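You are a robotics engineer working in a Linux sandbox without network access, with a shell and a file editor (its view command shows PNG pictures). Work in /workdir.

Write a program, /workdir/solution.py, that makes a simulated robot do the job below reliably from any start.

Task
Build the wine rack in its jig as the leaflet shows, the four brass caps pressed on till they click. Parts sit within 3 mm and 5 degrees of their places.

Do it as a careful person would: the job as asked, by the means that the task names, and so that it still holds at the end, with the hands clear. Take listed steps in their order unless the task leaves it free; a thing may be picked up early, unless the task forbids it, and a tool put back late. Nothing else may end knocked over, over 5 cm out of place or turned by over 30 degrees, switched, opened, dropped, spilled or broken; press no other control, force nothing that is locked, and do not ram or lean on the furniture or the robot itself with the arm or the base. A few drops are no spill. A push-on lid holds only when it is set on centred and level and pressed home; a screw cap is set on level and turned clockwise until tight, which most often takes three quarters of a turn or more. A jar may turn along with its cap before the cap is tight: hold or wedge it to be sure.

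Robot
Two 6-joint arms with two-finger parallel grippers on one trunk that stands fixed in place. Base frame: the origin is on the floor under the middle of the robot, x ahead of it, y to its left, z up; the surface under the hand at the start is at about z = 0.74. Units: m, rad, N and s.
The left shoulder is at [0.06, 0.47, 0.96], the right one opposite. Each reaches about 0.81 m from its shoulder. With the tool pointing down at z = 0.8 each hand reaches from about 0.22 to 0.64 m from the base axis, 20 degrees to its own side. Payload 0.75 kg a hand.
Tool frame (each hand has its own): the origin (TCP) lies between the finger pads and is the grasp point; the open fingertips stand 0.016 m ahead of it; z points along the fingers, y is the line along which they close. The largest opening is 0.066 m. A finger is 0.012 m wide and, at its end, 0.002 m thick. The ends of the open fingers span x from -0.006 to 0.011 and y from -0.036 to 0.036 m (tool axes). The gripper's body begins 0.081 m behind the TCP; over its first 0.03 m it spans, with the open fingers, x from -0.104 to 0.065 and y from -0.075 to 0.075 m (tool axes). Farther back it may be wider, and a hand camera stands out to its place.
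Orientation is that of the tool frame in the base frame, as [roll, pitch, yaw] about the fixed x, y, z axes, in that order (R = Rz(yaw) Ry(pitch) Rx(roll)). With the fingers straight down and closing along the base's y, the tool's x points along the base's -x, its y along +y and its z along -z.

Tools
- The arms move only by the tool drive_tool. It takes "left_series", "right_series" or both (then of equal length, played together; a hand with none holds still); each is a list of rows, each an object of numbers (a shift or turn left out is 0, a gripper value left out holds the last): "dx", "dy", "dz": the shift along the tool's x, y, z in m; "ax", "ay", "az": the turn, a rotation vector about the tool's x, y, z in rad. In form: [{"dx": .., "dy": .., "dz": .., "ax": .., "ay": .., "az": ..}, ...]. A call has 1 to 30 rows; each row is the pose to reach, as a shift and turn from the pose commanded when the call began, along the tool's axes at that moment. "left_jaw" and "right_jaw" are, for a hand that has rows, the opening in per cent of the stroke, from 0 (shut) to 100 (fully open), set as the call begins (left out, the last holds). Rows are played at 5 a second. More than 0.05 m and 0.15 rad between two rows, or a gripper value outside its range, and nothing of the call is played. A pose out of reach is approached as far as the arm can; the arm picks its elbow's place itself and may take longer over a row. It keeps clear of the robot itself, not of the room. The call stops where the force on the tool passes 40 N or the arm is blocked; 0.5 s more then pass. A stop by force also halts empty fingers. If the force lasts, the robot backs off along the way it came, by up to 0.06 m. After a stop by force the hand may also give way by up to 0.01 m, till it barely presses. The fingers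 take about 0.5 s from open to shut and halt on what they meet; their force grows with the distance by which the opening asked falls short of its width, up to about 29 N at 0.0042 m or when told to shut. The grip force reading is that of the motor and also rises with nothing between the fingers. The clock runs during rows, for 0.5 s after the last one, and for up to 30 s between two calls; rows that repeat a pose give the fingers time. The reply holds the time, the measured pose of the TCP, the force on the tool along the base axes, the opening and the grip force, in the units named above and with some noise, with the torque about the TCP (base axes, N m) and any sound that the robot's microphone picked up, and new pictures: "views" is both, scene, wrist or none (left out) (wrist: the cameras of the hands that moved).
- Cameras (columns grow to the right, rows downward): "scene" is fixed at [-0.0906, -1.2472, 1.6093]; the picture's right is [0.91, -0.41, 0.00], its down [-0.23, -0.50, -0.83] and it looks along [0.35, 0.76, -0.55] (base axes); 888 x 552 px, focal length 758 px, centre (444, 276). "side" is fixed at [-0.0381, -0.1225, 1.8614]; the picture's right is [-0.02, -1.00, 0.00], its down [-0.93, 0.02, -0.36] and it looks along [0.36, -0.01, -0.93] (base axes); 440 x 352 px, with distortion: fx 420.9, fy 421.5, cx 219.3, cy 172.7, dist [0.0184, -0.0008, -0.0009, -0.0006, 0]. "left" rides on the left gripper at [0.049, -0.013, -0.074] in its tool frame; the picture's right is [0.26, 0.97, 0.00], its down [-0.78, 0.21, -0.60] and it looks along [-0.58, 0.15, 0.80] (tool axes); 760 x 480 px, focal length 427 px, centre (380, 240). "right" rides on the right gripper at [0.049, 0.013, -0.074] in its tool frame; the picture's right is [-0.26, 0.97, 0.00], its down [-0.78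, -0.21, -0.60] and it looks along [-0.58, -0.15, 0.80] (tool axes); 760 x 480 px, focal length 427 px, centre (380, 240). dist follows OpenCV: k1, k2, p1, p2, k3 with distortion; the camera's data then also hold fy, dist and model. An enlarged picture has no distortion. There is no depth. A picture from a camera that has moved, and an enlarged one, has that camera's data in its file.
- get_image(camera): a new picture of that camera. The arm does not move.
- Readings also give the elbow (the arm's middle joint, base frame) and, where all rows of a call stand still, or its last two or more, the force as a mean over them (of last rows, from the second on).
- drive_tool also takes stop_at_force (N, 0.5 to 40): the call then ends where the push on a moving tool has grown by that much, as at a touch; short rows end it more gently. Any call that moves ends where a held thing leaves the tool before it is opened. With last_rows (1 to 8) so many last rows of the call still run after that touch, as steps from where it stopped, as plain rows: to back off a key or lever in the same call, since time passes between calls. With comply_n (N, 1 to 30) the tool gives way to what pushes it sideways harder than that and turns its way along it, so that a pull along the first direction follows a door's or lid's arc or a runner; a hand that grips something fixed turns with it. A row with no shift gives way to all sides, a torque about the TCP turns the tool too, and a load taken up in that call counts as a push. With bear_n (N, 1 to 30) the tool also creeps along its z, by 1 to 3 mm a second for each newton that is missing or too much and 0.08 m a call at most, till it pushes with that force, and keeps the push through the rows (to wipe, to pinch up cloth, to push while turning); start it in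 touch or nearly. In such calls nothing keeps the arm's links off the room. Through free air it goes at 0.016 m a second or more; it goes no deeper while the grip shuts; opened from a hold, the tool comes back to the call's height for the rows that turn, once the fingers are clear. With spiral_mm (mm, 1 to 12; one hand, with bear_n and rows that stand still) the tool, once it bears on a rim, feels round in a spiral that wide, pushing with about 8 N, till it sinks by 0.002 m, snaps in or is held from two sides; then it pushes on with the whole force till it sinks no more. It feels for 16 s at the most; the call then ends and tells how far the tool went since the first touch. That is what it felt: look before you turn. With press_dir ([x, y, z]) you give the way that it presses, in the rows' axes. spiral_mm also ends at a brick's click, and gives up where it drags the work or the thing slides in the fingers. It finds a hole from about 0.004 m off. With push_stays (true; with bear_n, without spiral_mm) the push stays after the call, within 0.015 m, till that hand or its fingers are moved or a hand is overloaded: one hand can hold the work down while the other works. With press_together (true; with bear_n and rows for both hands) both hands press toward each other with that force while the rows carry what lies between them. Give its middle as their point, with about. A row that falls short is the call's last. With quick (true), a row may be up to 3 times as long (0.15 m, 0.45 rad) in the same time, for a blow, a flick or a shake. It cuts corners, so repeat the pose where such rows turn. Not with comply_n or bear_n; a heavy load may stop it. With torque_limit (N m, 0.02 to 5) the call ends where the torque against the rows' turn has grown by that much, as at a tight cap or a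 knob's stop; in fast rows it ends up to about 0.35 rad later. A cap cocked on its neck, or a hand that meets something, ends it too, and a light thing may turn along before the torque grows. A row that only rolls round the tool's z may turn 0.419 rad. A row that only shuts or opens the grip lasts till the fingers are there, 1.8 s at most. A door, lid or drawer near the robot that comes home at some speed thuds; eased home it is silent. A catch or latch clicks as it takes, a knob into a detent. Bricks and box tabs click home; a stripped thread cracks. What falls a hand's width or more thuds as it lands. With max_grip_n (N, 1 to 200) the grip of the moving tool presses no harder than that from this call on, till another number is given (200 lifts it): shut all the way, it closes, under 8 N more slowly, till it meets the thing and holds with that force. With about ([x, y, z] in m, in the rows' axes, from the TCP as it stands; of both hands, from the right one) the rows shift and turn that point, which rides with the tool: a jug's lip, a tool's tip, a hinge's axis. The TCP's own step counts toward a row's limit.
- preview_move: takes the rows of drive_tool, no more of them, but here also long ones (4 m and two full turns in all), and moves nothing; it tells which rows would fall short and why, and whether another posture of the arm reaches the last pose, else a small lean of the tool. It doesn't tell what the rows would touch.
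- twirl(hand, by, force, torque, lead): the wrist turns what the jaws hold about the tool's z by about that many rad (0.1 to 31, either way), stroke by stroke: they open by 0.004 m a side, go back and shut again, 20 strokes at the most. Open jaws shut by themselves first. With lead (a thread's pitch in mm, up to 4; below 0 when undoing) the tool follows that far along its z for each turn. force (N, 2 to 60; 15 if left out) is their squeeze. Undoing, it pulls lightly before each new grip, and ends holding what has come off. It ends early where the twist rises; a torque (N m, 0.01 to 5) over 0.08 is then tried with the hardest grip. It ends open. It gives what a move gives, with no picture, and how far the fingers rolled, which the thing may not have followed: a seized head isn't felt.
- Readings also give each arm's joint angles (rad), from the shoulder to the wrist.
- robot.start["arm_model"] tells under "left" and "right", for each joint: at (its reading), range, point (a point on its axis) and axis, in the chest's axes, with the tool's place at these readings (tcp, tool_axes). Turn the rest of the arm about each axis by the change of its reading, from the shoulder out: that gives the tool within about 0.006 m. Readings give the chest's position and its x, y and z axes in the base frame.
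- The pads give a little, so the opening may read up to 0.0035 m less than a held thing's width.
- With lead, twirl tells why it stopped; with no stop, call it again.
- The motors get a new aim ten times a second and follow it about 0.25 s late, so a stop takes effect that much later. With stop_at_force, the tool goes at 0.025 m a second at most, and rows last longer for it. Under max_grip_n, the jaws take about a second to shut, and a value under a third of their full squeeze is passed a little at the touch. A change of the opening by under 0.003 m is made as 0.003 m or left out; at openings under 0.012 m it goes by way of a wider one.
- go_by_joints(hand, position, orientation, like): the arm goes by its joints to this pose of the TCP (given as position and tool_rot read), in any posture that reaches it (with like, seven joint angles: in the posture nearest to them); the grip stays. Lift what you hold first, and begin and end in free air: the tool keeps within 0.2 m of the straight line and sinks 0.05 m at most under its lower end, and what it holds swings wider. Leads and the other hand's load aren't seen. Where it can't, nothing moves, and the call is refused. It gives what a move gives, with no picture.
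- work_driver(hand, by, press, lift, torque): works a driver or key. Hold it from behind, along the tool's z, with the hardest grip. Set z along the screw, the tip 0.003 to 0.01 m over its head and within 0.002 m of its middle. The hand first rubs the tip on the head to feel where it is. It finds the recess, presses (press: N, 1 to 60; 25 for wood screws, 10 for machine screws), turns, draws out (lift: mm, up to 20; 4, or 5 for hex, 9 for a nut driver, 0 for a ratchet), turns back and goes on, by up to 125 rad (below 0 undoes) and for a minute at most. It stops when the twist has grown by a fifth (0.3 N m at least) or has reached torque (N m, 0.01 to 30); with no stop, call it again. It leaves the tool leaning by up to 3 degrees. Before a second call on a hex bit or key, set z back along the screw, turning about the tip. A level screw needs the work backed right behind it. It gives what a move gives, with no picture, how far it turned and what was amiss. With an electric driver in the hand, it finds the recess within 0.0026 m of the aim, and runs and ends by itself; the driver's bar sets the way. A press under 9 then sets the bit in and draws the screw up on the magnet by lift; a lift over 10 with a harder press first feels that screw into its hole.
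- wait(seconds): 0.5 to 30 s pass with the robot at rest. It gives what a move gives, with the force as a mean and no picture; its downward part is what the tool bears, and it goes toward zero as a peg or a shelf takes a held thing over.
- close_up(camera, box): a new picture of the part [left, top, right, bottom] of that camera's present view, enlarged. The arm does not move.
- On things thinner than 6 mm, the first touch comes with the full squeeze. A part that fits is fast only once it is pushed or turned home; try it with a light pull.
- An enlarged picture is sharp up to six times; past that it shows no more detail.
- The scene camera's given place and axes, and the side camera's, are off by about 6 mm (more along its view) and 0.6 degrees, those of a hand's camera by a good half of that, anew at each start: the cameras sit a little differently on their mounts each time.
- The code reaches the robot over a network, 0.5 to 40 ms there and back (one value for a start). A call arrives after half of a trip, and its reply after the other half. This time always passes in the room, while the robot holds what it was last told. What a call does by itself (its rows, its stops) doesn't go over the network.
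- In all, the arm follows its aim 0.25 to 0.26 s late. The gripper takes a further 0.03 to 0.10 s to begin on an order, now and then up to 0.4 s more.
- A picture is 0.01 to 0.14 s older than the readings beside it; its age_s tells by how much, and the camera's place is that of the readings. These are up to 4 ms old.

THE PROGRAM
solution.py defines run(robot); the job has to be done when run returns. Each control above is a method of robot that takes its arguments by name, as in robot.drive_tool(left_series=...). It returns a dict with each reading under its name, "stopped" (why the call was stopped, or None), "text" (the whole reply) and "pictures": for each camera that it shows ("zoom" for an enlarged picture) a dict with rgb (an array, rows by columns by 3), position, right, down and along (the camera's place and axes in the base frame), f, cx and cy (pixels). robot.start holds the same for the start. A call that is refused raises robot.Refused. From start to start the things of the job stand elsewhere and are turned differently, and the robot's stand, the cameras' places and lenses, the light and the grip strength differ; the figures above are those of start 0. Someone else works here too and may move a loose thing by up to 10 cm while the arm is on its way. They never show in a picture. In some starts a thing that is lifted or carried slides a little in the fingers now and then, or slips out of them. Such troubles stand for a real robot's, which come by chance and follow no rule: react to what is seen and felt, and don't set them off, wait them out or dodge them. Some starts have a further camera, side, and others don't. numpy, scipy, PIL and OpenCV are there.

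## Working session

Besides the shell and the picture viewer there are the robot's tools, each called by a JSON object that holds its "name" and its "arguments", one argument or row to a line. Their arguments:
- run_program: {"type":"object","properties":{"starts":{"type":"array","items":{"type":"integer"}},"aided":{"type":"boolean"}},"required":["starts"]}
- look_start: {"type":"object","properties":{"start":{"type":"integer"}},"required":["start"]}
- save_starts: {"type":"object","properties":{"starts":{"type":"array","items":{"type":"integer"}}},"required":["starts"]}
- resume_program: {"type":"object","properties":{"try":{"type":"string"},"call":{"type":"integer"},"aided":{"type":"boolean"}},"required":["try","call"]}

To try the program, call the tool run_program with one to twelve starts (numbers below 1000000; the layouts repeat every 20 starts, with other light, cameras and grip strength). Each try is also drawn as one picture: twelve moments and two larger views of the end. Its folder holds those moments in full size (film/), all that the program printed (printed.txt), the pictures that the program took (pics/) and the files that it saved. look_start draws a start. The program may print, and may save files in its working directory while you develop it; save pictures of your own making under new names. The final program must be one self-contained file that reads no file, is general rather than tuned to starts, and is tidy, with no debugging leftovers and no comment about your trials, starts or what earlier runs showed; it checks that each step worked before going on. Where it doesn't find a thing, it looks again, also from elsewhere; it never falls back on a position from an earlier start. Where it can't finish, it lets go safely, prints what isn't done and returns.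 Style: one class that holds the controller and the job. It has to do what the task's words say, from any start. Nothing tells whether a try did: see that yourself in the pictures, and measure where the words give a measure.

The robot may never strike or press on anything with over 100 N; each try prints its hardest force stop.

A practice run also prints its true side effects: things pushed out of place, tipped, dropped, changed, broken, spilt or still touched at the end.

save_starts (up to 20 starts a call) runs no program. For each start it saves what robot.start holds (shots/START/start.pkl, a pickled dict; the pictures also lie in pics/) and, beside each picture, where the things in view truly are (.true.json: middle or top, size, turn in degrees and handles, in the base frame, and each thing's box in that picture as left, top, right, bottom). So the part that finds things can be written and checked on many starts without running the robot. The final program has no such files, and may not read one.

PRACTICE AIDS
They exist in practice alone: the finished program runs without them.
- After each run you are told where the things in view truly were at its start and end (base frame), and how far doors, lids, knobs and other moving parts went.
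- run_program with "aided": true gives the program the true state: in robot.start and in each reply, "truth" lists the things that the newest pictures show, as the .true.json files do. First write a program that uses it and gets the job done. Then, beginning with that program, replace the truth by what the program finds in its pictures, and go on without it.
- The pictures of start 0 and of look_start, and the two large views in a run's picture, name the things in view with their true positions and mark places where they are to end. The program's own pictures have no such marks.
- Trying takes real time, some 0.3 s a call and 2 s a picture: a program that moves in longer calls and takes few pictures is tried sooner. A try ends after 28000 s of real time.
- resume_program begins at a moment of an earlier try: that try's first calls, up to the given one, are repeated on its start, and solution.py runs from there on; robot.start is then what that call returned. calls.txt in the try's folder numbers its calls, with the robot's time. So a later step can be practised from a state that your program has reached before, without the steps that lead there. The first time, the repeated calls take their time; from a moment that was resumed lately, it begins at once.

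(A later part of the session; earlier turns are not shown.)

```bash
cd /workdir/dev; cat src/e_control.py
```

```text
# ---------------------------------------------------------------- the controller and the job

class RackBuilder:
    def __init__(self, robot):
        self.robot = robot
        self.rng = np.random.default_rng(0)
        self.jig = body('jig', shift())
        self.holder = None
        self.fixtures, self.loose, self.built = [], [], []
        self.seats, self.handy, self.lost = {}, set(), []
        self.clicked, self.fallen, self.setbacks = False, False, 0
        self.ground = np.zeros(MAP_GRID.shape[:2], bool)
        self.table = Frame(shift(z=TABLE_Z), shape=blocks_shape(((-1000, -1000, -200), (1000, 1000, 0))))
        self.keep_out = [Frame(shift(), shape=blocks_shape(((-200, -700, 0), (450, 700, 150))))]
        self.arms = [self.make_arm(name) for name in ('left', 'right')]
        self.read(robot.start)

    # ------------------------------------------------------------ the arms

    def make_arm(self, name):
        """An arm's record. Its hand is the frame that the camera is fixed in, its jaws are the true tool frame."""
        start = self.robot.start
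        shoulder = np.add(start['chest position'], start['arm_model'][name]['point'][1])
        hand = Frame(shift())
        jaws = Frame(shift(), MOUNTED, parent=hand)
        picture = start['pictures'][name]
        camera = Frame(inverse(self.reading(start, name)) @ camera_pose(picture), parent=hand)
        return Record(name=name, shoulder=shift(*shoulder), stand=shift(*shoulder - [.44, 0, .74 - TABLE_Z]),
                      errors=np.zeros(24), cov=np.diag(ARM_ERRORS ** 2), leads=np.zeros((2, 6)),
                      q=np.zeros(6), angles=None, aim=None, width=0, tint=None, held=None,
                      hand=hand, jaws=jaws, camera=camera, lens=lens_of(picture, camera),
                      grip=Frame(shift(), parent=jaws),
                      fingers=[Frame(shift(), None, finger_shape(side), jaws) for side in (-1, 1)],
                      palm=Frame(shift(), None, blocks_shape(*PALM), jaws),
                      forearm=Frame(shift(), shape=blocks_shape(((-330, -30, -30), (30, 30, 30)))),
                      upper_arm=Frame(shift(), shape=blocks_shape(((-30, -35, 0), (60, 35, 330)))),
                      base=Frame(shift(), shape=blocks_shape(((-300, -550, -400), (115, 550, -127)),
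                                                             ((-70, -70, -127), (70, 70, 30)))))

    @staticmethod
    def reading(reply, name):
        R = Rotation.from_euler('xyz', reply[name + '_tool_rot']).as_matrix()
        return pose_of(reply[name + '_position'], R)

    def other(self, arm):
        return self.arms[arm is self.arms[0]]

    def read(self, reply):
        self.clicked |= any(word in (reply.get('heard') or '') for word in ('snap', 'click'))
        for arm in self.arms:
            arm.width, arm.angles = reply[arm.name + '_width'], list(reply[arm.name + '_joint angles'])
            self.set_joints(arm, self.reading(reply, arm.name))

    def set_joints(self, arm, read_pose):
        q = posture(inverse(arm.shoulder) @ read_pose, .6057)[0]
        kept = np.r_[np.ones(18), np.full(6, np.exp(-.05 - np.abs(q - arm.q).sum() / .4))]
        arm.errors *= kept
        arm.cov = arm.cov * np.outer(kept, kept) + np.diag((1 - kept ** 2) * ARM_ERRORS ** 2)
        arm.q = q
        self.pose_arm(arm)

    def pose_arm(self, arm):
        """Brings the arm's frames into line with its joints and with what is known of its errors."""
        frames, J = self.true_links(arm, arm.q), error_jacobian(arm.q + arm.errors[:6])
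        arm.upper_arm.pose, arm.forearm.pose, arm.hand.pose = frames[1], frames[3], frames[6]
        arm.hand.cov = J @ arm.cov @ J.T
        arm.base.pose = arm.stand @ step_pose(arm.errors[6:12])
        for finger, side in zip(arm.fingers, (-1, 1)):
            finger.pose = shift(y=side * arm.width / 2)

    @staticmethod
    def true_links(arm, q):
        frames = [arm.stand @ step_pose(arm.errors[6:12]) @ T for T in links(q + arm.errors[:6])]
        return frames[:6] + [frames[6] @ step_pose(arm.errors[12:18] + arm.errors[18:])]

    def jaws_at(self, arm, q):
        return self.true_links(arm, q)[6] @ arm.jaws.pose

    @staticmethod
    def joints_for(arm, jaws):
        """The joint readings that put the jaws at these poses, and by how much the arm falls short."""
        tool = step_pose(arm.errors[12:18] + arm.errors[18:]) @ arm.jaws.pose
        q, short = posture(inverse(arm.base.pose) @ jaws @ inverse(tool))
        return q - arm.errors[:6], short

    def learn(self, arm, expected, cov):
        """Takes a hand pose found in pictures into the estimate of the arm's errors."""
        gain = arm.cov @ error_jacobian(arm.q + arm.errors[:6]).T @ np.linalg.inv(arm.hand.cov)
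        arm.errors += gain @ pose_step(inverse(expected) @ arm.hand.pose)
        arm.cov -= gain @ (arm.hand.cov - cov) @ gain.T
        self.pose_arm(arm)

    def sync(self, arm):
        """Makes the robot's command one that holds the arm where it is."""
        aim, arm.leads = arm.q + leads(arm.q).mean(0), np.zeros((2, 6))
        T = arm.shoulder @ links(aim)[6]
        try:
            self.read(self.robot.go_by_joints(hand=arm.name, position=T[:3, 3].tolist(), like=arm.angles,
                                              orientation=Rotation.from_matrix(T[:3, :3]).as_euler('xyz').tolist()))
        except self.robot.Refused:
            aim = arm.q if arm.aim is None else arm.aim
        arm.aim = aim

    def play(self, arm, aims, **options):
        """Commands these joint angles one after the other; gives the last reply. Falling short counts as a stop."""
        if arm.aim is None:
            self.sync(arm)
        rows = [arm.aim]
        for aim in aims:
            step = pose_step(inverse(links(rows[-1])[6]) @ links(aim)[6])
            count = int(max(np.linalg.norm(step[:3]) / .045, np.linalg.norm(step[3:]) / .135)) + 1
            rows += list(np.linspace(rows[-1], aim, count + 1)[1:])
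        for first in range(1, len(rows), 20):
            poses = inverse(links(arm.aim)[6]) @ links(rows[first:first + 20])[6]
            series = [dict(zip(('dx', 'dy', 'dz', 'ax', 'ay', 'az'), pose_step(T).tolist())) for T in poses]
            reply = self.robot.drive_tool(**{arm.name + '_series': series}, **options)
            self.read(reply)
            arm.aim = rows[first:first + 20][-1]
            if reply['stopped'] or 'out of reach' in reply['text'] or np.abs(arm.aim - arm.q).max() > .25:
                arm.aim = None
                return {**reply, 'stopped': True}
        return reply

    def drive(self, arm, path, learning=False, **options):
        """Leads the joints through the path, each commanded ahead by its friction, and lets them rest there."""
        q, side, aims = arm.q, np.full(6, -1), []
        for goal in path:
            moves = np.abs(goal - q) > 6e-4
            side, q = np.where(moves, goal > q, side), np.where(moves, goal, q)
            lead = leads(q) + arm.leads
            aims.append(q + np.where(side < 0, lead.mean(0), lead[side, np.arange(6)]))
        reply = self.play(arm, aims + [aims[-1], q + lead.mean(0)], **options)
        if learning and not reply['stopped']:
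            for joint in np.flatnonzero(side >= 0):
                lead[side[joint], joint] += .5 * np.clip(q - arm.q, -.01, .01)[joint]
            arm.leads = np.clip(np.sort(lead, 0) - leads(q), -.02, .02)
        return reply

    def set_jaws(self, arm, width):
        self.play(arm, [arm.q if arm.aim is None else arm.aim] * 3, **{arm.name + '_jaw': percent(width)})

    def line(self, arm, goal, gap=.01, start=None):
        """The path that takes the jaws straight to a pose."""
        now = world(arm.jaws) if start is None else start
        step = pose_step(inverse(now) @ goal)
        count = int(max(np.linalg.norm(step[:3]) / gap, np.linalg.norm(step[3:]) / (4 * gap))) + 1
        return self.joints_for(arm, np.array([now @ step_pose(step * k / count) for k in range(1, count + 1)]))[0]

    def miss(self, arm, goal):
        """How far the fingertips, or the held part's marks, are from where this pose of the jaws puts them."""
        points = np.array([[0, 0, .016]])
        if arm.held:
            points = carry(arm.grip.pose @ arm.held.pose, arm.held.shape.marks)
        return carry(goal, points) - carry(world(arm.jaws), points)

    def settle(self, arm, goal, within=.5 * MM, tries=5):
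        """Goes straight to a pose and corrects till it is there; tells whether it is."""
        for _ in range(tries):
            if self.drive(arm, self.line(arm, goal), learning=True)['stopped']:
                return False
            if np.linalg.norm(self.miss(arm, goal) * [1, 1, .6], axis=1).max() < within:
                return True
        return np.linalg.norm(self.miss(arm, goal), axis=1).max() < 4 * within

    # ------------------------------------------------------------ keeping clear

    def things(self):
        return self.fixtures + self.built + self.loose + [arm.held for arm in self.arms if arm.held]

    @staticmethod
    def parts_of(arm):
        return arm.fingers + [arm.palm, arm.forearm, arm.upper_arm]

    def obstacles(self):
        return [self.table] + self.fixtures + self.built + self.loose + self.keep_out + [arm.base for arm in self.arms]

    def room(self, arm, q, width, obstacles, load=None, enough=.02, sway=0):
        """For each posture, the least distance of hand, forearm and load (swayed in the grip) from the obstacles."""
        points, radii = hand_balls(width)
        if load is not None:
            cover = np.concatenate([skin(box(*limits), .016) for limits in load.shape.boxes])
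            swayed = PAD @ turn(1, np.unique([-sway, 0, sway])) @ inverse(PAD) @ arm.grip.pose @ load.pose
            points = np.concatenate([points, *carry(swayed, cover)])
            radii = np.pad(radii, (0, len(points) - len(radii)))
        frames = self.true_links(arm, q)
        forearm = carry(frames[3], np.outer(np.linspace(-FOREARM, 0, 9), [1, 0, 0]))
        least = clearance(np.concatenate([carry(frames[6] @ arm.jaws.pose, points), forearm], 1),
                          np.r_[radii, np.full(9, .042)], obstacles, enough)
        if arm.base in obstacles:  # The robot keeps off its body by its readings, not by where it truly is.
            least = np.minimum(least, clearance(carry(arm.base.pose @ links(q)[6], points), radii, [arm.base], enough))
        return least

    def ways(self, arm, goal):
        """Paths of the joints to a posture that go up, across and down: plain ones first, then with side steps."""
        ends = self.jaws_at(arm, np.array([arm.q, goal]))
        ways = [(np.zeros((2, 3)), extra) for extra in (0, .03, .06, .1, .15, .2, .26)]
        ways += [(-ends[:, :3, 2] * self.rng.uniform(0, .1, (2, 1)) + self.rng.normal(size=(2, 3)) * [k, k, k / 3],
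                  self.rng.uniform(0, .2)) for k in np.linspace(0, .06, 60)]
        for sidesteps, extra in ways:
            aside = [shift(*step) @ T for step, T in zip(sidesteps, ends)]
            raised = [shift(z=max(T[2, 3] for T in aside) + extra - T[2, 3]) @ T for T in aside]
            stops = self.joints_for(arm, np.array([aside[0], *raised, aside[1]]))[0]
            stops = [arm.q, *np.clip(stops, JOINT_LO, JOINT_HI), goal]
            path = []
            for a, b in zip(stops, stops[1:]):
                step = pose_step(inverse(links(a)[6]) @ links(b)[6])
                count = max(np.linalg.norm(step[:3]) / .015, np.abs(b - a).max() / .055)
                path += list(np.linspace(a, b, int(count) + 2)[1:]) if count > .2 else []
            yield np.array(path + [goal])

    def route(self, arm, goal, width, sway=SWAY):
        """A clear path of the joints to a posture, or None. Near its ends it may be as tight as they are.

        If it can be had, it also leaves room for a held part to slide round in the fingers.
        """
        def room(q):
            return np.minimum(self.room(arm, q, width, self.obstacles(), arm.held, sway=sway),
                              self.room(arm, q, width, self.parts_of(self.other(arm)), arm.held, .04) - .02)

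        ends = np.array([arm.q, goal])
        at_ends, best, most = np.minimum(room(ends), 0) - 4 * MM, None, 0
        for attempt, path in enumerate(self.ways(arm, goal)):
            apart = (self.jaws_at(arm, path)[:, None] - self.jaws_at(arm, ends)) * [.04, .04, .04, 1]
            wanted, has = (at_ends + .2 * np.linalg.norm(apart, axis=(2, 3))).min(1), room(path)
            if (has > np.minimum(wanted, .012)).all():
                return path
            tightest = has[wanted > 0].min(initial=.012)
            if (has > np.minimum(wanted, .003)).all() and tightest > most:
                best, most = path, tightest
            if attempt > 20 and most > .004:
                break
        return self.route(arm, goal, width, 0) if best is None and sway and arm.held else best

    def follow(self, arm, path, **options):
        """Drives along a route; tells whether it came to the end."""
        if self.drive(arm, np.r_[path[:1], path[2:-2:2], path[-2:]], **options)['stopped']:
            return False
        self.sync(arm)
        off = pose_step(inverse(links(arm.q)[6]) @ links(path[-1])[6])
        return np.linalg.norm(off[:3]) < .025 and np.linalg.norm(off[3:]) < .12

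    def travel(self, arm, postures, width=None):
        """Takes the arm to the first posture, the other arm making way for them all; tells whether it got there."""
        other, opening = self.other(arm), width or arm.width
        for last in (False, True):
            clear = self.room(arm, np.array(postures), opening, self.parts_of(other), arm.held, .04).min() > .025
            path = self.route(arm, postures[0], opening) if clear else None
            if path is not None:
                return self.follow(arm, path, **{arm.name + '_jaw': percent(width)} if width else {})
            if last or other.held or not self.make_way(other):
                return False

    def make_way(self, arm):
        """Folds the arm away on its own side; tells whether it moved there."""
        rest = np.array([.15 if arm.name == 'right' else -.15, -.45, 2.1, 0, 1.3, np.clip(arm.q[5], -1.5, 1.5)])
        path = self.route(arm, rest, arm.width) if np.abs(arm.q - rest).max() > .1 else None
        return path is not None and self.follow(arm, path)

    # ------------------------------------------------------------ looking

    def picture(self, arm, focus=None, zoom=1):
        """A view from a hand's camera, enlarged about a pixel if one is given."""
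        if zoom == 1:
            picture = self.robot.get_image(camera=arm.name)['pictures'][arm.name]
        else:
            half = arm.lens.size / zoom / 2
            middle = np.clip(focus, half, arm.lens.size - half)
            corners = np.r_[middle - half, middle + half].round().astype(int).tolist()
            picture = self.robot.close_up(camera=arm.name, box=corners)['pictures']['zoom']
        rgb = picture['rgb'].astype(np.float32)
        if arm.tint is None:
            arm.tint = table_tone(rgb)
        chance = materials(cv2.resize(rgb, None, fx=.5, fy=.5, interpolation=cv2.INTER_AREA), arm.tint)
        return Record(rgb=rgb, chance=chance, tint=arm.tint, arm=arm, **vars(lens_of(picture, arm.camera)),
                      blinds=arm.fingers + self.parts_of(self.other(arm)))

    @staticmethod
    def freeze(view):
        """The view as it is now, no longer following the arms."""
        return Record(**{**vars(view), 'camera': Frame(world(view.camera)),
                         'blinds': [Frame(world(part), shape=part.shape) for part in view.blinds]})

    def viewpoints(self, arm, eyes, target, raised=12 * DEG):
        """Clear postures in which the camera looks at the target from one of the eyes, the handiest first."""
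        along = unit(target - np.asarray(eyes))
        right = unit(np.cross(along, [0, 1, .01]))
        sights = np.array([pose_of(eye, np.c_[r, np.cross(a, r), a]) for eye, r, a in zip(eyes, right, along)])
        cameras = sights[:, None] @ turn(2, np.arange(18) * 20 * DEG) @ turn(0, -raised)
        q, short = self.joints_for(arm, cameras @ inverse(arm.camera.pose) @ arm.jaws.pose)
        cost = strain(q) + .05 * np.abs(q - arm.q).sum(-1) + np.where(short > 0, np.inf, 0)
        use = np.argsort(cost, 1)[:, :3]
        q, cost = np.take_along_axis(q, use[..., None], 1).reshape(-1, 6), np.take_along_axis(cost, use, 1).ravel()
        q = q[np.argsort(cost)[:np.isfinite(cost).sum()]]
        return q[self.room(arm, q, STROKE, self.obstacles(), enough=.03) > .025] if len(q) else q

    def look_from(self, arm, eye, target):
        """A view of the target from about the eye, or None if the arm can't get there."""
        toward = unit((arm.base.pose[:3, 3] - eye) * [1, 1, 0])
        for back in np.arange(0, .2, .04):
            for q in self.viewpoints(arm, [eye + back * toward], target)[:2]:
                if self.travel(arm, [q], STROKE):
                    return self.picture(arm)
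        return None

    def observe(self, views, part=None, thorough=False):
        """Fits the hands and the known things to the views and learns from it; tells whether they and the part show."""
        things, hands = self.things(), [view.arm.hand for view in views]
        moves = {thing: thing.parent or thing for thing in things if thing not in self.fixtures}
        free = hands + list(moves.values())
        before = [frame.pose for frame in free]
        prior = [self.seats.get(frame, frame).pose for frame in free]
        still = [thing for thing in things if thing is not part and thing.parent is None]
        mover, best = moves.get(part, Frame(shift())), None
        cov = mover.cov
        for attempt in range(4):
            for view, hand in zip(views, hands):
                for _ in range(2 if attempt > 1 or np.trace(hand.cov[:3, :3]) > (3 * MM) ** 2 else 0):
                    search(view, still, things, [hand], self.rng)
            if part and attempt:
                mover.cov = cov + attempt ** 2 * (SLIDE if part.parent else lying(part.pose, 4, 2))
                search(views[attempt % len(views) - 1], [part], things, [mover], self.rng, 600)
            result = fit(views, things, things, free, prior, (14, 8, 5, 3))
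            result.poses, result.total = [frame.pose for frame in free], result.found.sum()
            steps = [(pose_step(inverse(pose) @ hand.pose), hand.cov) for pose, hand in zip(before, hands)]
            likely = all(step @ np.linalg.solve(doubt + spread(2, .4), step) < 60 for step, doubt in steps)
            if likely and result.support > .4 and result.total > (1.02 * best.total if best else 0 if part else 30):
                best = result if not part or self.shows(views, part, result) else best
            mover.cov = cov
            for frame, pose in zip(free, before):
                frame.pose = pose
            if best and attempt >= thorough:
                break
        if best is None:
            return False
        for frame, pose in zip(free, best.poses):
            frame.pose = pose
        for view, pose in zip(views, before):
            self.learn(view.arm, pose, best.cov[view.arm.hand])
        for (thing, mover), found in zip(moves.items(), best.found.sum(0)[len(self.fixtures):]):
            if thing not in self.built and found > 10:
                mover.cov = best.cov[mover] + (CREEP if thing.parent else lying(thing.pose, 1, .4))
        return True

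    def shows(self, views, part, result):
        k = self.things().index(part)
        due, found = result.due[:, k].sum(), result.found[:, k].sum()
        colour = max(filled(views, part, self.things()), .7 if part.parent else .55)
        return found > 8 and (found / due * colour ** .5 > SURE or result.crisp[:, k].sum() > .68 * due)

    def locate_jaws(self, view):
        """Finds the wide open fingers in their camera's view: where they were, unless a fresh search does better."""
        jaws, fingers, tries = view.arm.jaws, view.arm.fingers, []
        known = jaws.pose, jaws.cov
        for fresh in (False, True, True):
            jaws.pose, jaws.cov = prior, _ = (shift(), MOUNTED) if fresh else known
            if fresh:
                search(view, fingers, [], [jaws], self.rng)
            result = fit([view], fingers, [], [jaws], [prior], (10, 6, 4))
            tries.append((result.support - .04 * fresh, jaws.pose, result.cov[jaws] + spread(.2, .03)))
        support, *found = max(tries, key=lambda row: row[0])
        jaws.pose, jaws.cov = found if support > .35 else known
```

```bash
cd /workdir/dev; cat src/g_plan.py; cat w_dev.py; cat w_drop.py
```

```text
    # ------------------------------------------------------------ planning

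    def stance_costs(self, arm, handling, jaws, obstacles, worst=1):
        """What it costs to take or leave a part with the jaws at these poses; infinite from worst mm amiss."""
        stages = [lifted(handling.kind, jaws)]
        if obstacles:
            stages += [jaws @ shift(z=-share * handling.back) for share in (0, .5, 1)]
        q, short = self.joints_for(arm, np.array(stages))
        short = short.max(0) / MM
        costs = np.where(short > worst - 1, np.inf, strain(q).max(0) + short)
        for stage in q if obstacles else ():
            use = np.isfinite(costs)
            room = self.room(arm, stage[use], handling.opening, obstacles, enough=5 * MM) / MM
            costs[use] += np.where(room < -worst, np.inf, (1 - room / 5) ** 2)
        return costs

    def site_costs(self, handling, poses, obstacles=()):
        """The costs of having a part at a pose, or at each of several: by arm, pose, symmetric turn and grip."""
        jaws = (poses[..., None, :, :] @ handling.turns)[..., None, :, :] @ handling.grips
        return np.array([self.stance_costs(arm, handling, jaws, obstacles) for arm in self.arms]) + handling.costs / 2

    def best_move(self, part, handling, taking, leaving, target):
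        """The cheapest arm and grip for a move, from the costs at its two ends; after setbacks, also others."""
        costs = taking + leaving.min(1, keepdims=True)
        whims = self.rng.random((len(costs), 1, costs.shape[2])) * 2 * max(self.setbacks - 1, 0)
        a, turned, k = np.unravel_index((costs + whims).argmin(), costs.shape)
        return Record(cost=costs[a, turned, k], arm=self.arms[a], part=part, target=target,
                      grip=handling.turns[turned] @ handling.grips[k])

    def scene_at(self, index, without=None):
        """The obstacles that there will be when a seat's turn comes."""
        wanted = {each.kind for each in SEATS[index:]}
        present = [thing for thing in self.obstacles()
                   if thing is not without and (thing not in self.loose or thing.kind in wanted)]
        return present + [body(each.kind, each.pose) for each in SEATS[len(self.built):index]]

    def assign(self, kind):
        """The direct moves that fill the open seats of a kind most cheaply, in the seats' order."""
        handling, parts = HANDLING[kind], [part for part in self.loose if part.kind == kind]
        moves = []
        for index in [k for k in range(len(self.built), len(SEATS)) if SEATS[k].kind == kind][:len(parts)]:
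            if not moves or SEATS[index - 1].kind != kind:
                takings = [self.site_costs(handling, world(part), self.scene_at(index, part)) for part in parts]
            leaving = self.site_costs(handling, SEATS[index].pose, self.scene_at(index))
            moves.append([self.best_move(part, handling, taking, leaving, SEATS[index])
                          for part, taking in zip(parts, takings)])
        direct = np.array([[move.cost for move in row] for row in moves]).reshape(len(moves), len(parts))
        costs = np.minimum(direct, 2 * DETOUR)
        costs[:1] += 10 * np.isinf(direct[:1]) * (kind == 'post')
        return [moves[i][k] for i, k in zip(*linear_sum_assignment(costs))]

    def skewed_grip(self, part, obstacles):
        """A way to hold, a little askew, a part that no square grip reaches."""
        handling, bar = HANDLING[part.kind], part.kind in BARS
        hi = np.array([np.pi, .09 if bar else 3 * MM, 6 * MM, 48 * DEG, 15 * DEG])
        lo = np.array([-np.pi, -hi[1], 2 * MM, -60 * DEG, -15 * DEG])
        choices = []
        for arm in self.arms:
            trials = self.rng.uniform(lo, hi, (1500, 5))
            for scale in (.06, .04, .02, .01, 0):
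                yaws = np.round(trials[:, 0] / np.pi) * np.pi if bar else trials[:, 0]
                grips = turn(2, yaws) @ np.array([grip_pose(part.kind, *row[1:]) for row in trials])
                costs = self.stance_costs(arm, handling, world(part) @ grips, obstacles, 15 if scale else 2)
                costs += ((trials / hi)[:, [1, 2, 4]] ** 2).sum(1)
                best = np.argsort(costs)[:30]
                jitter = scale * (hi - lo) * self.rng.normal(size=(240, 5))
                trials = np.clip(np.tile(trials[best], (8, 1)) + jitter, lo, hi)
            choices.append((grips[best[0]], costs[best[0]]))
        grips, costs = map(np.array, zip(*choices))
        taking = np.full((2, len(handling.turns), 2), np.inf)
        taking[[0, 1], 0, [0, 1]] = costs
        return regripped(handling, grips), taking

    def free_spots(self, part, obstacles):
        """Poses on the table at which the part would lie clear of everything."""
        places = MAP_GRID[::6, ::6][self.ground[::6, ::6]]
        poses = np.array([shift(x, y) @ turn(2, np.copysign(90 * DEG, y)) for x, y in places]).reshape(-1, 4, 4)
        poses, shape = poses @ HANDLING[part.kind].rests[0], part.shape
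        points = carry(poses, np.r_[shape.filling, skin(box(shape.lo - 8 * MM, shape.hi + 8 * MM), .015)])
        others = [thing for thing in obstacles if thing not in (part, self.table)]
        clear = clearance(points, np.zeros(points.shape[1]), others) > 5 * MM
        return poses[clear & self.on_ground(points).all(1)]

    @staticmethod
    def tipping(bar, roll, spots):
        """Shallow grips for a bar that lies rolled, and poses on one edge from which it tips toward lying right."""
        square = HANDLING[bar.kind]
        grips = turn(0, -roll) @ shift(z=8 * MM) @ square.turns[:, None] @ square.grips
        handling = regripped(square, grips.reshape(-1, 4, 4), np.tile(square.costs, 2))
        return handling, shift(z=3.5 * MM) @ spots @ turn(0, roll - np.copysign(TIPPING, roll))

    def detour(self, part, target):
        """The move to a spot on the table from which the part can go on to its seat when that one's turn comes."""
        index = [each is target for each in SEATS].index(True)
        now, later = self.scene_at(len(self.built), part), self.scene_at(index, part)
        square = handling = HANDLING[part.kind]
        spots = drops = self.free_spots(part, now + later)
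        roll = np.round(np.arctan2(*part.pose[2, 1:3]) / (90 * DEG)) * 90 * DEG * (part.kind in BARS)
        onward = 3 * DETOUR if roll or self.astray(part) else np.inf  # Such a part is better off on any spot.
        if roll:
            spots = np.r_[spots, spots @ turn(2, np.pi)]
            handling, drops = self.tipping(part, roll, spots)
        taking, best = self.site_costs(handling, part.pose, now), Record(cost=np.inf)
        if taking.min() > 2 * DETOUR and part.kind == 'cap' and part.pose[2, 2] < .9:
            spots = drops = spots @ inverse(CAP_RESTS[0]) @ CAP_RESTS[2]
            handling, taking = TUMBLING, self.site_costs(TUMBLING, part.pose, now)
        elif taking.min() > 2 * DETOUR and part.kind != 'post' and handling is square:
            handling, taking = min((handling, taking), self.skewed_grip(part, now), key=lambda way: way[1].min())
        if taking.min() == np.inf or not len(spots):
            return best
        leaving = self.site_costs(square, target.pose, later).min(1, keepdims=True)
        estimate = sum((self.site_costs(way, poses) + end[:, None]).min((0, 2, 3)) for way, poses, end in
                       ((handling, drops, taking.min(1, keepdims=True)), (square, spots, leaving)))
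        estimate += DETOUR + np.linalg.norm(spots[:, :2, 3] - part.pose[:2, 3], axis=1) / 2
        for attempt in range(80):
            k = estimate.argmin()
            if estimate[k] + .2 >= best.cost or attempt > 25 and best.cost < np.inf:
                break
            move = self.best_move(part, handling, taking, self.site_costs(handling, drops[k], now),
                                  Record(kind=part.kind, pose=drops[k], depth=0))
            if move.cost < best.cost:
                move.cost += DETOUR + min((self.site_costs(square, spots[k], later) + leaving).min(), onward)
            best = move if move.cost < best.cost else best
            estimate += np.linalg.norm(spots[:, :2, 3] - spots[k, :2, 3], axis=1) < .05
            estimate[k] = np.inf
        return best

    @staticmethod
    def on_table(part):
        handling = HANDLING[part.kind]
        return carry(part.pose, handling.middle)[2] < TABLE_Z + handling.width / 2 + 3 * MM

    def sockets(self):
        return [self.holder.pose @ shift(y=y * MM) for y in HOLDER_HOLES] if self.holder else []

    def astray(self, part):
        """Whether a loose part is elsewhere than on the table or in the holder."""
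        return not (self.on_table(part) or any(np.abs(T - part.pose)[:3, 3].max() < 5 * MM for T in self.sockets()))

    @staticmethod
    def on_jig(part):
        inside = np.abs(carry(part.pose, part.shape.points)[:, :2]) < (np.array(BOARD[:2]) / 2 - 5) * MM
        return inside.all(1).any()

    def rescue(self, part):
        """The move that takes a part to the next seat of its kind or to a free spot, or None."""
        target = next(each for each in SEATS[len(self.built):] if each.kind == part.kind)
        handling, obstacles = HANDLING[part.kind], self.scene_at(len(self.built), part)
        moves = [self.detour(part, target)]
        if target is SEATS[len(self.built)]:
            moves.append(self.best_move(part, handling, self.site_costs(handling, part.pose, obstacles),
                                        self.site_costs(handling, target.pose, obstacles), target))
        move = min(moves, key=lambda each: each.cost)
        return move if move.cost < np.inf else None

    def can_wait(self, move):
        """Whether a cap that is hard to take now will be easier to take once the holder is empty."""
        if move.part.kind != 'cap' or len(self.built) >= POSTS_IN or move.cost < 3 * DETOUR:
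            return False
        return self.skewed_grip(move.part, self.scene_at(POSTS_IN, move.part))[1].min() + DETOUR + .3 < move.cost

    def plan(self):
        """The next move: for a part that is in the way or that the rack would shut in, else for the next seat."""
        kind = SEATS[len(self.built)].kind
        for part in filter(self.astray, self.loose):
            return self.rescue(part)
        for move in filter(None, map(self.rescue, filter(self.on_jig, self.loose))):
            return move
        for later in ('cap', *BARS) if kind == 'post' else ('cap',):
            if later not in self.handy and later != kind:
                awkward = [move for move in self.assign(later) if move.cost > 2 * DETOUR]
                for move in awkward:
                    detour = self.detour(move.part, move.target)
                    if detour.cost < move.cost and not self.can_wait(detour):
                        return detour
                if not awkward:
                    self.handy.add(later)
        moves = self.assign(kind)
        for move in moves[:1]:
            if move.cost > 2 * DETOUR and (self.on_table(move.part) or move.cost == np.inf):
                move = min(move, self.detour(move.part, move.target), key=lambda each: each.cost)
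            if move.cost < np.inf:
                return move
        return next(filter(None, (self.rescue(move.part) for move in moves[1:])), None)

import pickle, time, sys, types, os, traceback, io
_m=types.ModuleType('rackdev'); _m.Frame=Frame; Frame.__module__='rackdev'; sys.modules['rackdev']=_m
class _P(pickle.Pickler):
    def persistent_id(self,o):
        if isinstance(o,Record):
            for k,v in SHAPES.items():
                if o is v: return ('shape',k)
            for k,v in enumerate(SEATS):
                if o is v: return ('seat',k)
class _U(pickle.Unpickler):
    def persistent_load(self,p): return SHAPES[p[1]] if p[0]=='shape' else SEATS[p[1]]
class Counter:
    def __init__(s,robot,log): s.r=robot; s.n=0; s.log=log; s.start=robot.start; s.Refused=robot.Refused; s.t=0; s.all=[]; s.drives=[]
    def __getattr__(s,name):
        def call(**k):
            s.n+=1; w=time.time(); r=getattr(s.r,name)(**k); s.t=r.get('time',s.t); s.last=r
            s.all.append((s.n,name,time.time()-w,k,{a:b for a,b in r.items() if a!='pictures'},{c:camera_pose(p) for c,p in r.get('pictures',{}).items()}))
            if r.get('stopped'): s.log('   STOP',r['stopped'][:90])
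            if 'out of reach' in r['text']: s.log('   STOP SHORT',r['text'].split('out of reach')[1][:150].split(chr(10))[0])
            if r.get('heard'): s.log('   HEARD',r['heard'])
            return r
        return call
def mm(v): return str((np.asarray(v)/MM).round(1).tolist()).replace(' ','')
def overlay(view,things):
    im=np.ascontiguousarray(view.rgb[...,::-1].astype(np.uint8))
    s=samples(view,things,things,5)
    for p,k in zip(s.pixel,s.thing): cv2.circle(im,(int(round(p[0]*16)),int(round(p[1]*16))),8,(255,0,255) if things[k].parent else (255,255,0),-1,cv2.LINE_AA,4)
    return im
class Dev(RackBuilder):
    def log(self,*a): print('%d %.0f'%(self.robot.n,self.robot.t),*a,file=self.f,flush=True)
    def state(self): return {k:v for k,v in vars(self).items() if k not in('robot','f','dip','pushing')}|dict(calls=self.robot.n)
    def save(self,name,extra=None):
        with open(name,'wb') as f: _P(f).dump((self.state(),extra))
    def shows(self,views,part,result):
        k=self.things().index(part); self.note+=' [sup %.2f part %d,%d/%d fill %.2f]'%(result.support,result.found[:,k].sum(),result.crisp[:,k].sum(),result.due[:,k].sum(),filled(views,part,self.things()))
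        return super().shows(views,part,result)
    def observe(self,views,part=None,thorough=False):
        e=[v.arm.hand.pose for v in views]; t=time.process_time(); self.note=''
        if KEEP and part: self.save('obs%d.pkl'%self.robot.n,([Record(**{**vars(v),'chance':None,'rgb':cv2.imencode('.jpg',v.rgb.astype(np.uint8),[1,97])[1]}) for v in views],part,thorough))
        if part: mover=part.parent or part; p=mover.pose
        ok=super().observe(views,part,thorough)
        out=[]
        for v,x in zip(views,e):
            d=pose_step(inverse(x)@v.arm.hand.pose); out.append('%s %.1fmm %.2fd'%(v.arm.name[0],np.linalg.norm(d[:3])/MM,np.linalg.norm(d[3:])/DEG))
        if part: d=pose_step(inverse(p)@mover.pose); out.append('part %s %s'%(mm(d[:3]),(d[3:]/DEG).round(1).tolist()))
        self.log('  obs',ok,*out,self.note,'%.1fs'%(time.process_time()-t))
        ims=[cv2.resize(overlay(v,self.things()),(760,480)) for v in views]
        cv2.imwrite('o%04d.jpg'%self.robot.n,np.hstack(ims),[1,85])
        return ok
    def settle(self,arm,goal,*a):
        n=self.robot.n; ok=super().settle(arm,goal,*a); m=self.miss(arm,goal); self.log('  settle',ok,self.robot.n-n,mm(m[[0,-1]])); return ok
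    def enter(self,arm,goal,target,watcher):
        self.dip=lambda:self.log('  dip',mm(self.miss(arm,goal(target.depth))[[0,-1]]))
        self.dip()
        ok=super().enter(arm,goal,target,watcher); del self.dip; self.log(' enter',ok,mm(self.miss(arm,goal(target.depth))[[0,-1]])); return ok
    def drive(self,arm,path,learning=False,**k):
        q0,f0=arm.q.copy(),arm.leads.copy()
        r=super().drive(arm,path,learning,**k)
        self.robot.drives.append((self.robot.n,arm.name,q0,np.array(path),f0,arm.q.copy(),learning,bool(arm.held),None if arm.aim is None else arm.aim.copy()))
        if hasattr(self,'dip'): self.dip()
        return r
    def lower(self,arm,goal,watcher):
        ok=super().lower(arm,goal,watcher); self.log(' lower',ok,mm(self.miss(arm,goal(0))[[0,-1]])); return ok
    def release(self,arm,target,watcher):
        p=arm.held; ok=super().release(arm,target,watcher); self.log(' release',ok,mm(p.pose[:3,3]-target.pose[:3,3])); return ok
    def post_watcher(self,arm,marks,postures):
        t=time.process_time(); ok=super().post_watcher(arm,marks,postures); self.log(' watcher',ok,mm(world(arm.camera)[:3,3]-marks.mean(0)),'%.1fs'%(time.process_time()-t)); return ok
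    def travel(self,arm,postures,width=None):
        ok=super().travel(arm,postures,width)
        if not ok: self.log('  travel failed',arm.name,(arm.q-postures[0]).round(2)); self.save('route%d.pkl'%self.robot.n,(arm,postures,width))
        return ok
    def plan(self):
        self.save('state%d.pkl'%self.robot.n); pickle.dump(self.robot.all,open('all.pkl','wb')); pickle.dump(self.robot.drives,open('drives.pkl','wb'))
        if len(self.built)>=UNTIL: raise SystemError('until')
        t=time.process_time(); m=super().plan()
        if m is None: self.log('PLAN none'); return m
        g=m.grip@PAD
        self.log('PLAN',len(self.built),m.part.kind,m.arm.name,'cost %.1f tilt %.0f roll %.0f'%(m.cost,np.degrees(np.arctan2(g[2,0],-g[2,2])),np.degrees(g[2,1])),'at',mm(g[:3,3]),'from',mm(m.part.pose[:3,3]),'to',mm(m.target.pose[:3,3]),'%.1fs'%(time.process_time()-t)); return m
    def take(self,move):
        ok=super().take(move); self.log(' take',ok,'width',mm(move.arm.width)); return ok
    def push(self,arm,goal,tip):
        self.pushing=lambda r:self.log('  push',mm(carry(goal,tip)-carry(world(arm.jaws),tip)),(pose_step(inverse(goal)@world(arm.jaws))[3:]/DEG).round(1).tolist(),r[arm.name+'_contact_force'],((arm.aim-arm.q-(leads(arm.q)+arm.leads).mean(0))*1e3).round().astype(int).tolist() if arm.aim is not None else '')
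        f=links(arm.q); self.log('  levers',rises(f,carry(f[6],tip)).round(2).tolist())
        super().push(arm,goal,tip); del self.pushing
    def play(self,*a,**k):
        r=super().play(*a,**k)
        if hasattr(self,'pushing'): self.pushing(r)
        return r
    def press(self,arm,cap):
        ok=super().press(arm,cap); self.log(' press',ok); return ok
    def lose(self,part):
        self.log(' LOSE',part.kind,mm(world(part)[:3,3])); return super().lose(part)
    def survey(self,views,guesses=()):
        if self.built or self.loose: self.save('views%d.pkl'%self.robot.n,[Record(**{**vars(v),'chance':None,'rgb':cv2.imencode('.jpg',v.rgb.astype(np.uint8),[1,97])[1]}) for v in views])
        super().survey(views,guesses); self.log('survey',[k for k in HANDLING if self.lacking(k)],[(g.kind,mm(g.pose[:3,3])) for g in self.lost])
    def let_go(self,arm): self.log(' LETGO'); super().let_go(arm)
    def set_aside(self,arm): self.log(' ASIDE'); super().set_aside(arm)
    def build(self):
        try: super().build()
        except Exception: self.log('EXC',traceback.format_exc()[-1200:]); raise
    def __init__(self,robot):
        self.f=open('dbg.txt','w'); r=Counter(robot,self.log)
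        if RESUME:
            vars(self).update(_U(open(RESUME,'rb')).load()[0]); self.robot=r; r.n=self.calls; vars(self).setdefault('fallen',True)
        else:
            self.robot=r; super().__init__(r)
    def go(self):
        try: self.build() if RESUME else self.run()
        except Exception: self.log(traceback.format_exc()[-1200:])
        pickle.dump(self.robot.all,open('all.pkl','wb')); pickle.dump(self.robot.drives,open('drives.pkl','wb')); self.log('END built',len(self.built),'cpu %.0f'%time.process_time()); print('built',len(self.built))
RESUME=None
KEEP=True
UNTIL=99
def run(robot): Dev(robot).go()

import pickle, time, sys, types, os, traceback, io
_m=types.ModuleType('rackdev'); _m.Frame=Frame; Frame.__module__='rackdev'; sys.modules['rackdev']=_m
class _P(pickle.Pickler):
    def persistent_id(self,o):
        if isinstance(o,Record):
            for k,v in SHAPES.items():
                if o is v: return ('shape',k)
            for k,v in enumerate(SEATS):
                if o is v: return ('seat',k)
class _U(pickle.Unpickler):
    def persistent_load(self,p): return SHAPES[p[1]] if p[0]=='shape' else SEATS[p[1]]
class Counter:
    def __init__(s,robot,log): s.r=robot; s.n=0; s.log=log; s.start=robot.start; s.Refused=robot.Refused; s.t=0; s.all=[]; s.drives=[]
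    def __getattr__(s,name):
        def call(**k):
            s.n+=1; w=time.time(); r=getattr(s.r,name)(**k); s.t=r.get('time',s.t); s.last=r
            s.all.append((s.n,name,time.time()-w,k,{a:b for a,b in r.items() if a!='pictures'},{c:camera_pose(p) for c,p in r.get('pictures',{}).items()}))
            if r.get('stopped'): s.log('   STOP',r['stopped'][:90])
            if 'out of reach' in r['text']: s.log('   STOP SHORT',r['text'].split('out of reach')[1][:150].split(chr(10))[0])
            if r.get('heard'): s.log('   HEARD',r['heard'])
            return r
        return call
def mm(v): return str((np.asarray(v)/MM).round(1).tolist()).replace(' ','')
def overlay(view,things):
    im=np.ascontiguousarray(view.rgb[...,::-1].astype(np.uint8))
    s=samples(view,things,things,5)
    for p,k in zip(s.pixel,s.thing): cv2.circle(im,(int(round(p[0]*16)),int(round(p[1]*16))),8,(255,0,255) if things[k].parent else (255,255,0),-1,cv2.LINE_AA,4)
    return im
class Dev(RackBuilder):
    def log(self,*a): print('%d %.0f'%(self.robot.n,self.robot.t),*a,file=self.f,flush=True)
    def state(self): return {k:v for k,v in vars(self).items() if k not in('robot','f','dip','pushing')}|dict(calls=self.robot.n)
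    def save(self,name,extra=None):
        with open(name,'wb') as f: _P(f).dump((self.state(),extra))
    def shows(self,views,part,result):
        k=self.things().index(part); self.note+=' [sup %.2f part %d,%d/%d fill %.2f]'%(result.support,result.found[:,k].sum(),result.crisp[:,k].sum(),result.due[:,k].sum(),filled(views,part,self.things()))
        return super().shows(views,part,result)
    def observe(self,views,part=None,thorough=False):
        e=[v.arm.hand.pose for v in views]; t=time.process_time(); self.note=''
        if KEEP and part: self.save('obs%d.pkl'%self.robot.n,([Record(**{**vars(v),'chance':None,'rgb':cv2.imencode('.jpg',v.rgb.astype(np.uint8),[1,97])[1]}) for v in views],part,thorough))
        if part: mover=part.parent or part; p=mover.pose
        ok=super().observe(views,part,thorough)
        out=[]
        for v,x in zip(views,e):
            d=pose_step(inverse(x)@v.arm.hand.pose); out.append('%s %.1fmm %.2fd'%(v.arm.name[0],np.linalg.norm(d[:3])/MM,np.linalg.norm(d[3:])/DEG))
        if part: d=pose_step(inverse(p)@mover.pose); out.append('part %s %s'%(mm(d[:3]),(d[3:]/DEG).round(1).tolist()))
        self.log('  obs',ok,*out,self.note,'%.1fs'%(time.process_time()-t))
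        ims=[cv2.resize(overlay(v,self.things()),(760,480)) for v in views]
        cv2.imwrite('o%04d.jpg'%self.robot.n,np.hstack(ims),[1,85])
        return ok
    def settle(self,arm,goal,*a):
        n=self.robot.n; ok=super().settle(arm,goal,*a); m=self.miss(arm,goal); self.log('  settle',ok,self.robot.n-n,mm(m[[0,-1]])); return ok
    def enter(self,arm,goal,target,watcher):
        self.dip=lambda:self.log('  dip',mm(self.miss(arm,goal(target.depth))[[0,-1]]))
        self.dip()
        ok=super().enter(arm,goal,target,watcher); del self.dip; self.log(' enter',ok,mm(self.miss(arm,goal(target.depth))[[0,-1]])); return ok
    def drive(self,arm,path,learning=False,**k):
        q0,f0=arm.q.copy(),arm.leads.copy()
        r=super().drive(arm,path,learning,**k)
        self.robot.drives.append((self.robot.n,arm.name,q0,np.array(path),f0,arm.q.copy(),learning,bool(arm.held),None if arm.aim is None else arm.aim.copy()))
        if hasattr(self,'dip'): self.dip()
        return r
    def lower(self,arm,goal,watcher):
        ok=super().lower(arm,goal,watcher); self.log(' lower',ok,mm(self.miss(arm,goal(0))[[0,-1]])); return ok
    def release(self,arm,target,watcher):
        p=arm.held; ok=super().release(arm,target,watcher); self.log(' release',ok,mm(p.pose[:3,3]-target.pose[:3,3])); return ok
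    def post_watcher(self,arm,marks,postures):
        t=time.process_time(); ok=super().post_watcher(arm,marks,postures); self.log(' watcher',ok,mm(world(arm.camera)[:3,3]-marks.mean(0)),'%.1fs'%(time.process_time()-t)); return ok
    def travel(self,arm,postures,width=None):
        ok=super().travel(arm,postures,width)
        if not ok: self.log('  travel failed',arm.name,(arm.q-postures[0]).round(2)); self.save('route%d.pkl'%self.robot.n,(arm,postures,width))
        return ok
    def plan(self):
        self.save('state%d.pkl'%self.robot.n); pickle.dump(self.robot.all,open('all.pkl','wb')); pickle.dump(self.robot.drives,open('drives.pkl','wb'))
        if len(self.built)>=UNTIL: raise SystemError('until')
        t=time.process_time(); m=super().plan()
        if m is None: self.log('PLAN none'); return m
        g=m.grip@PAD
        self.log('PLAN',len(self.built),m.part.kind,m.arm.name,'cost %.1f tilt %.0f roll %.0f'%(m.cost,np.degrees(np.arctan2(g[2,0],-g[2,2])),np.degrees(g[2,1])),'at',mm(g[:3,3]),'from',mm(m.part.pose[:3,3]),'to',mm(m.target.pose[:3,3]),'%.1fs'%(time.process_time()-t)); return m
    def take(self,move):
        ok=super().take(move); self.log(' take',ok,'width',mm(move.arm.width)); return ok
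    def push(self,arm,goal,tip):
        self.pushing=lambda r:self.log('  push',mm(carry(goal,tip)-carry(world(arm.jaws),tip)),(pose_step(inverse(goal)@world(arm.jaws))[3:]/DEG).round(1).tolist(),r[arm.name+'_contact_force'],((arm.aim-arm.q-(leads(arm.q)+arm.leads).mean(0))*1e3).round().astype(int).tolist() if arm.aim is not None else '')
        f=links(arm.q); self.log('  levers',rises(f,carry(f[6],tip)).round(2).tolist())
        super().push(arm,goal,tip); del self.pushing
    def play(self,*a,**k):
        r=super().play(*a,**k)
        if hasattr(self,'pushing'): self.pushing(r)
        return r
    def press(self,arm,cap):
        ok=super().press(arm,cap); self.log(' press',ok); return ok
    def lose(self,part):
        self.log(' LOSE',part.kind,mm(world(part)[:3,3])); return super().lose(part)
    def survey(self,views,guesses=()):
        if self.built or self.loose: self.save('views%d.pkl'%self.robot.n,[Record(**{**vars(v),'chance':None,'rgb':cv2.imencode('.jpg',v.rgb.astype(np.uint8),[1,97])[1]}) for v in views])
        super().survey(views,guesses); self.log('survey',[k for k in HANDLING if self.lacking(k)],[(g.kind,mm(g.pose[:3,3])) for g in self.lost])
    def let_go(self,arm): self.log(' LETGO'); super().let_go(arm)
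    def set_aside(self,arm): self.log(' ASIDE'); super().set_aside(arm)
    def build(self):
        try: super().build()
        except Exception: self.log('EXC',traceback.format_exc()[-1200:]); raise
    def __init__(self,robot):
        self.f=open('dbg.txt','w'); r=Counter(robot,self.log)
        if RESUME:
            vars(self).update(_U(open(RESUME,'rb')).load()[0]); self.robot=r; r.n=self.calls; vars(self).setdefault('fallen',True)
        else:
            self.robot=r; super().__init__(r)
    def go(self):
        try: self.build() if RESUME else self.run()
        except Exception: self.log(traceback.format_exc()[-1200:])
        pickle.dump(self.robot.all,open('all.pkl','wb')); pickle.dump(self.robot.drives,open('drives.pkl','wb')); self.log('END built',len(self.built),'cpu %.0f'%time.process_time()); print('built',len(self.built))
RESUME=None
KEEP=True
UNTIL=99
def run(robot): Dev(robot).go()
class Drop(Dev):
    def follow(self,arm,path,**o):
        if not hasattr(self,'drops'):
            r=np.random.default_rng(int(abs(self.robot.start['left_joint angles'][0])*1e4+abs(self.robot.start['right_position'][1])*1e5))
            self.drops={int(k):r.uniform(.3,1) for k in (r.choice([1,2,3,4,5]),r.choice([6,7,8,9,10,11,10,11]),r.choice([12,13,14,15]))}; self.log('DROPS',self.drops)
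        n=len(self.built)
        if arm.held and arm.held.kind==SEATS[n].kind and n in self.drops and np.linalg.norm(carry(self.jaws_at(arm,path[-1]),[0,0,0])[:2]-SEATS[n].pose[:2,3])<.1:
            k=max(2,int(self.drops.pop(n)*len(path)*.9))
            super().follow(arm,path[:k]); self.log('DROP',arm.held.kind,mm(world(arm.held)[:3,3]))
            self.set_jaws(arm,.04); self.set_jaws(arm,0)
            return False
        return super().follow(arm,path,**o)
KEEP=False
def run(robot): Drop(robot).go()
```

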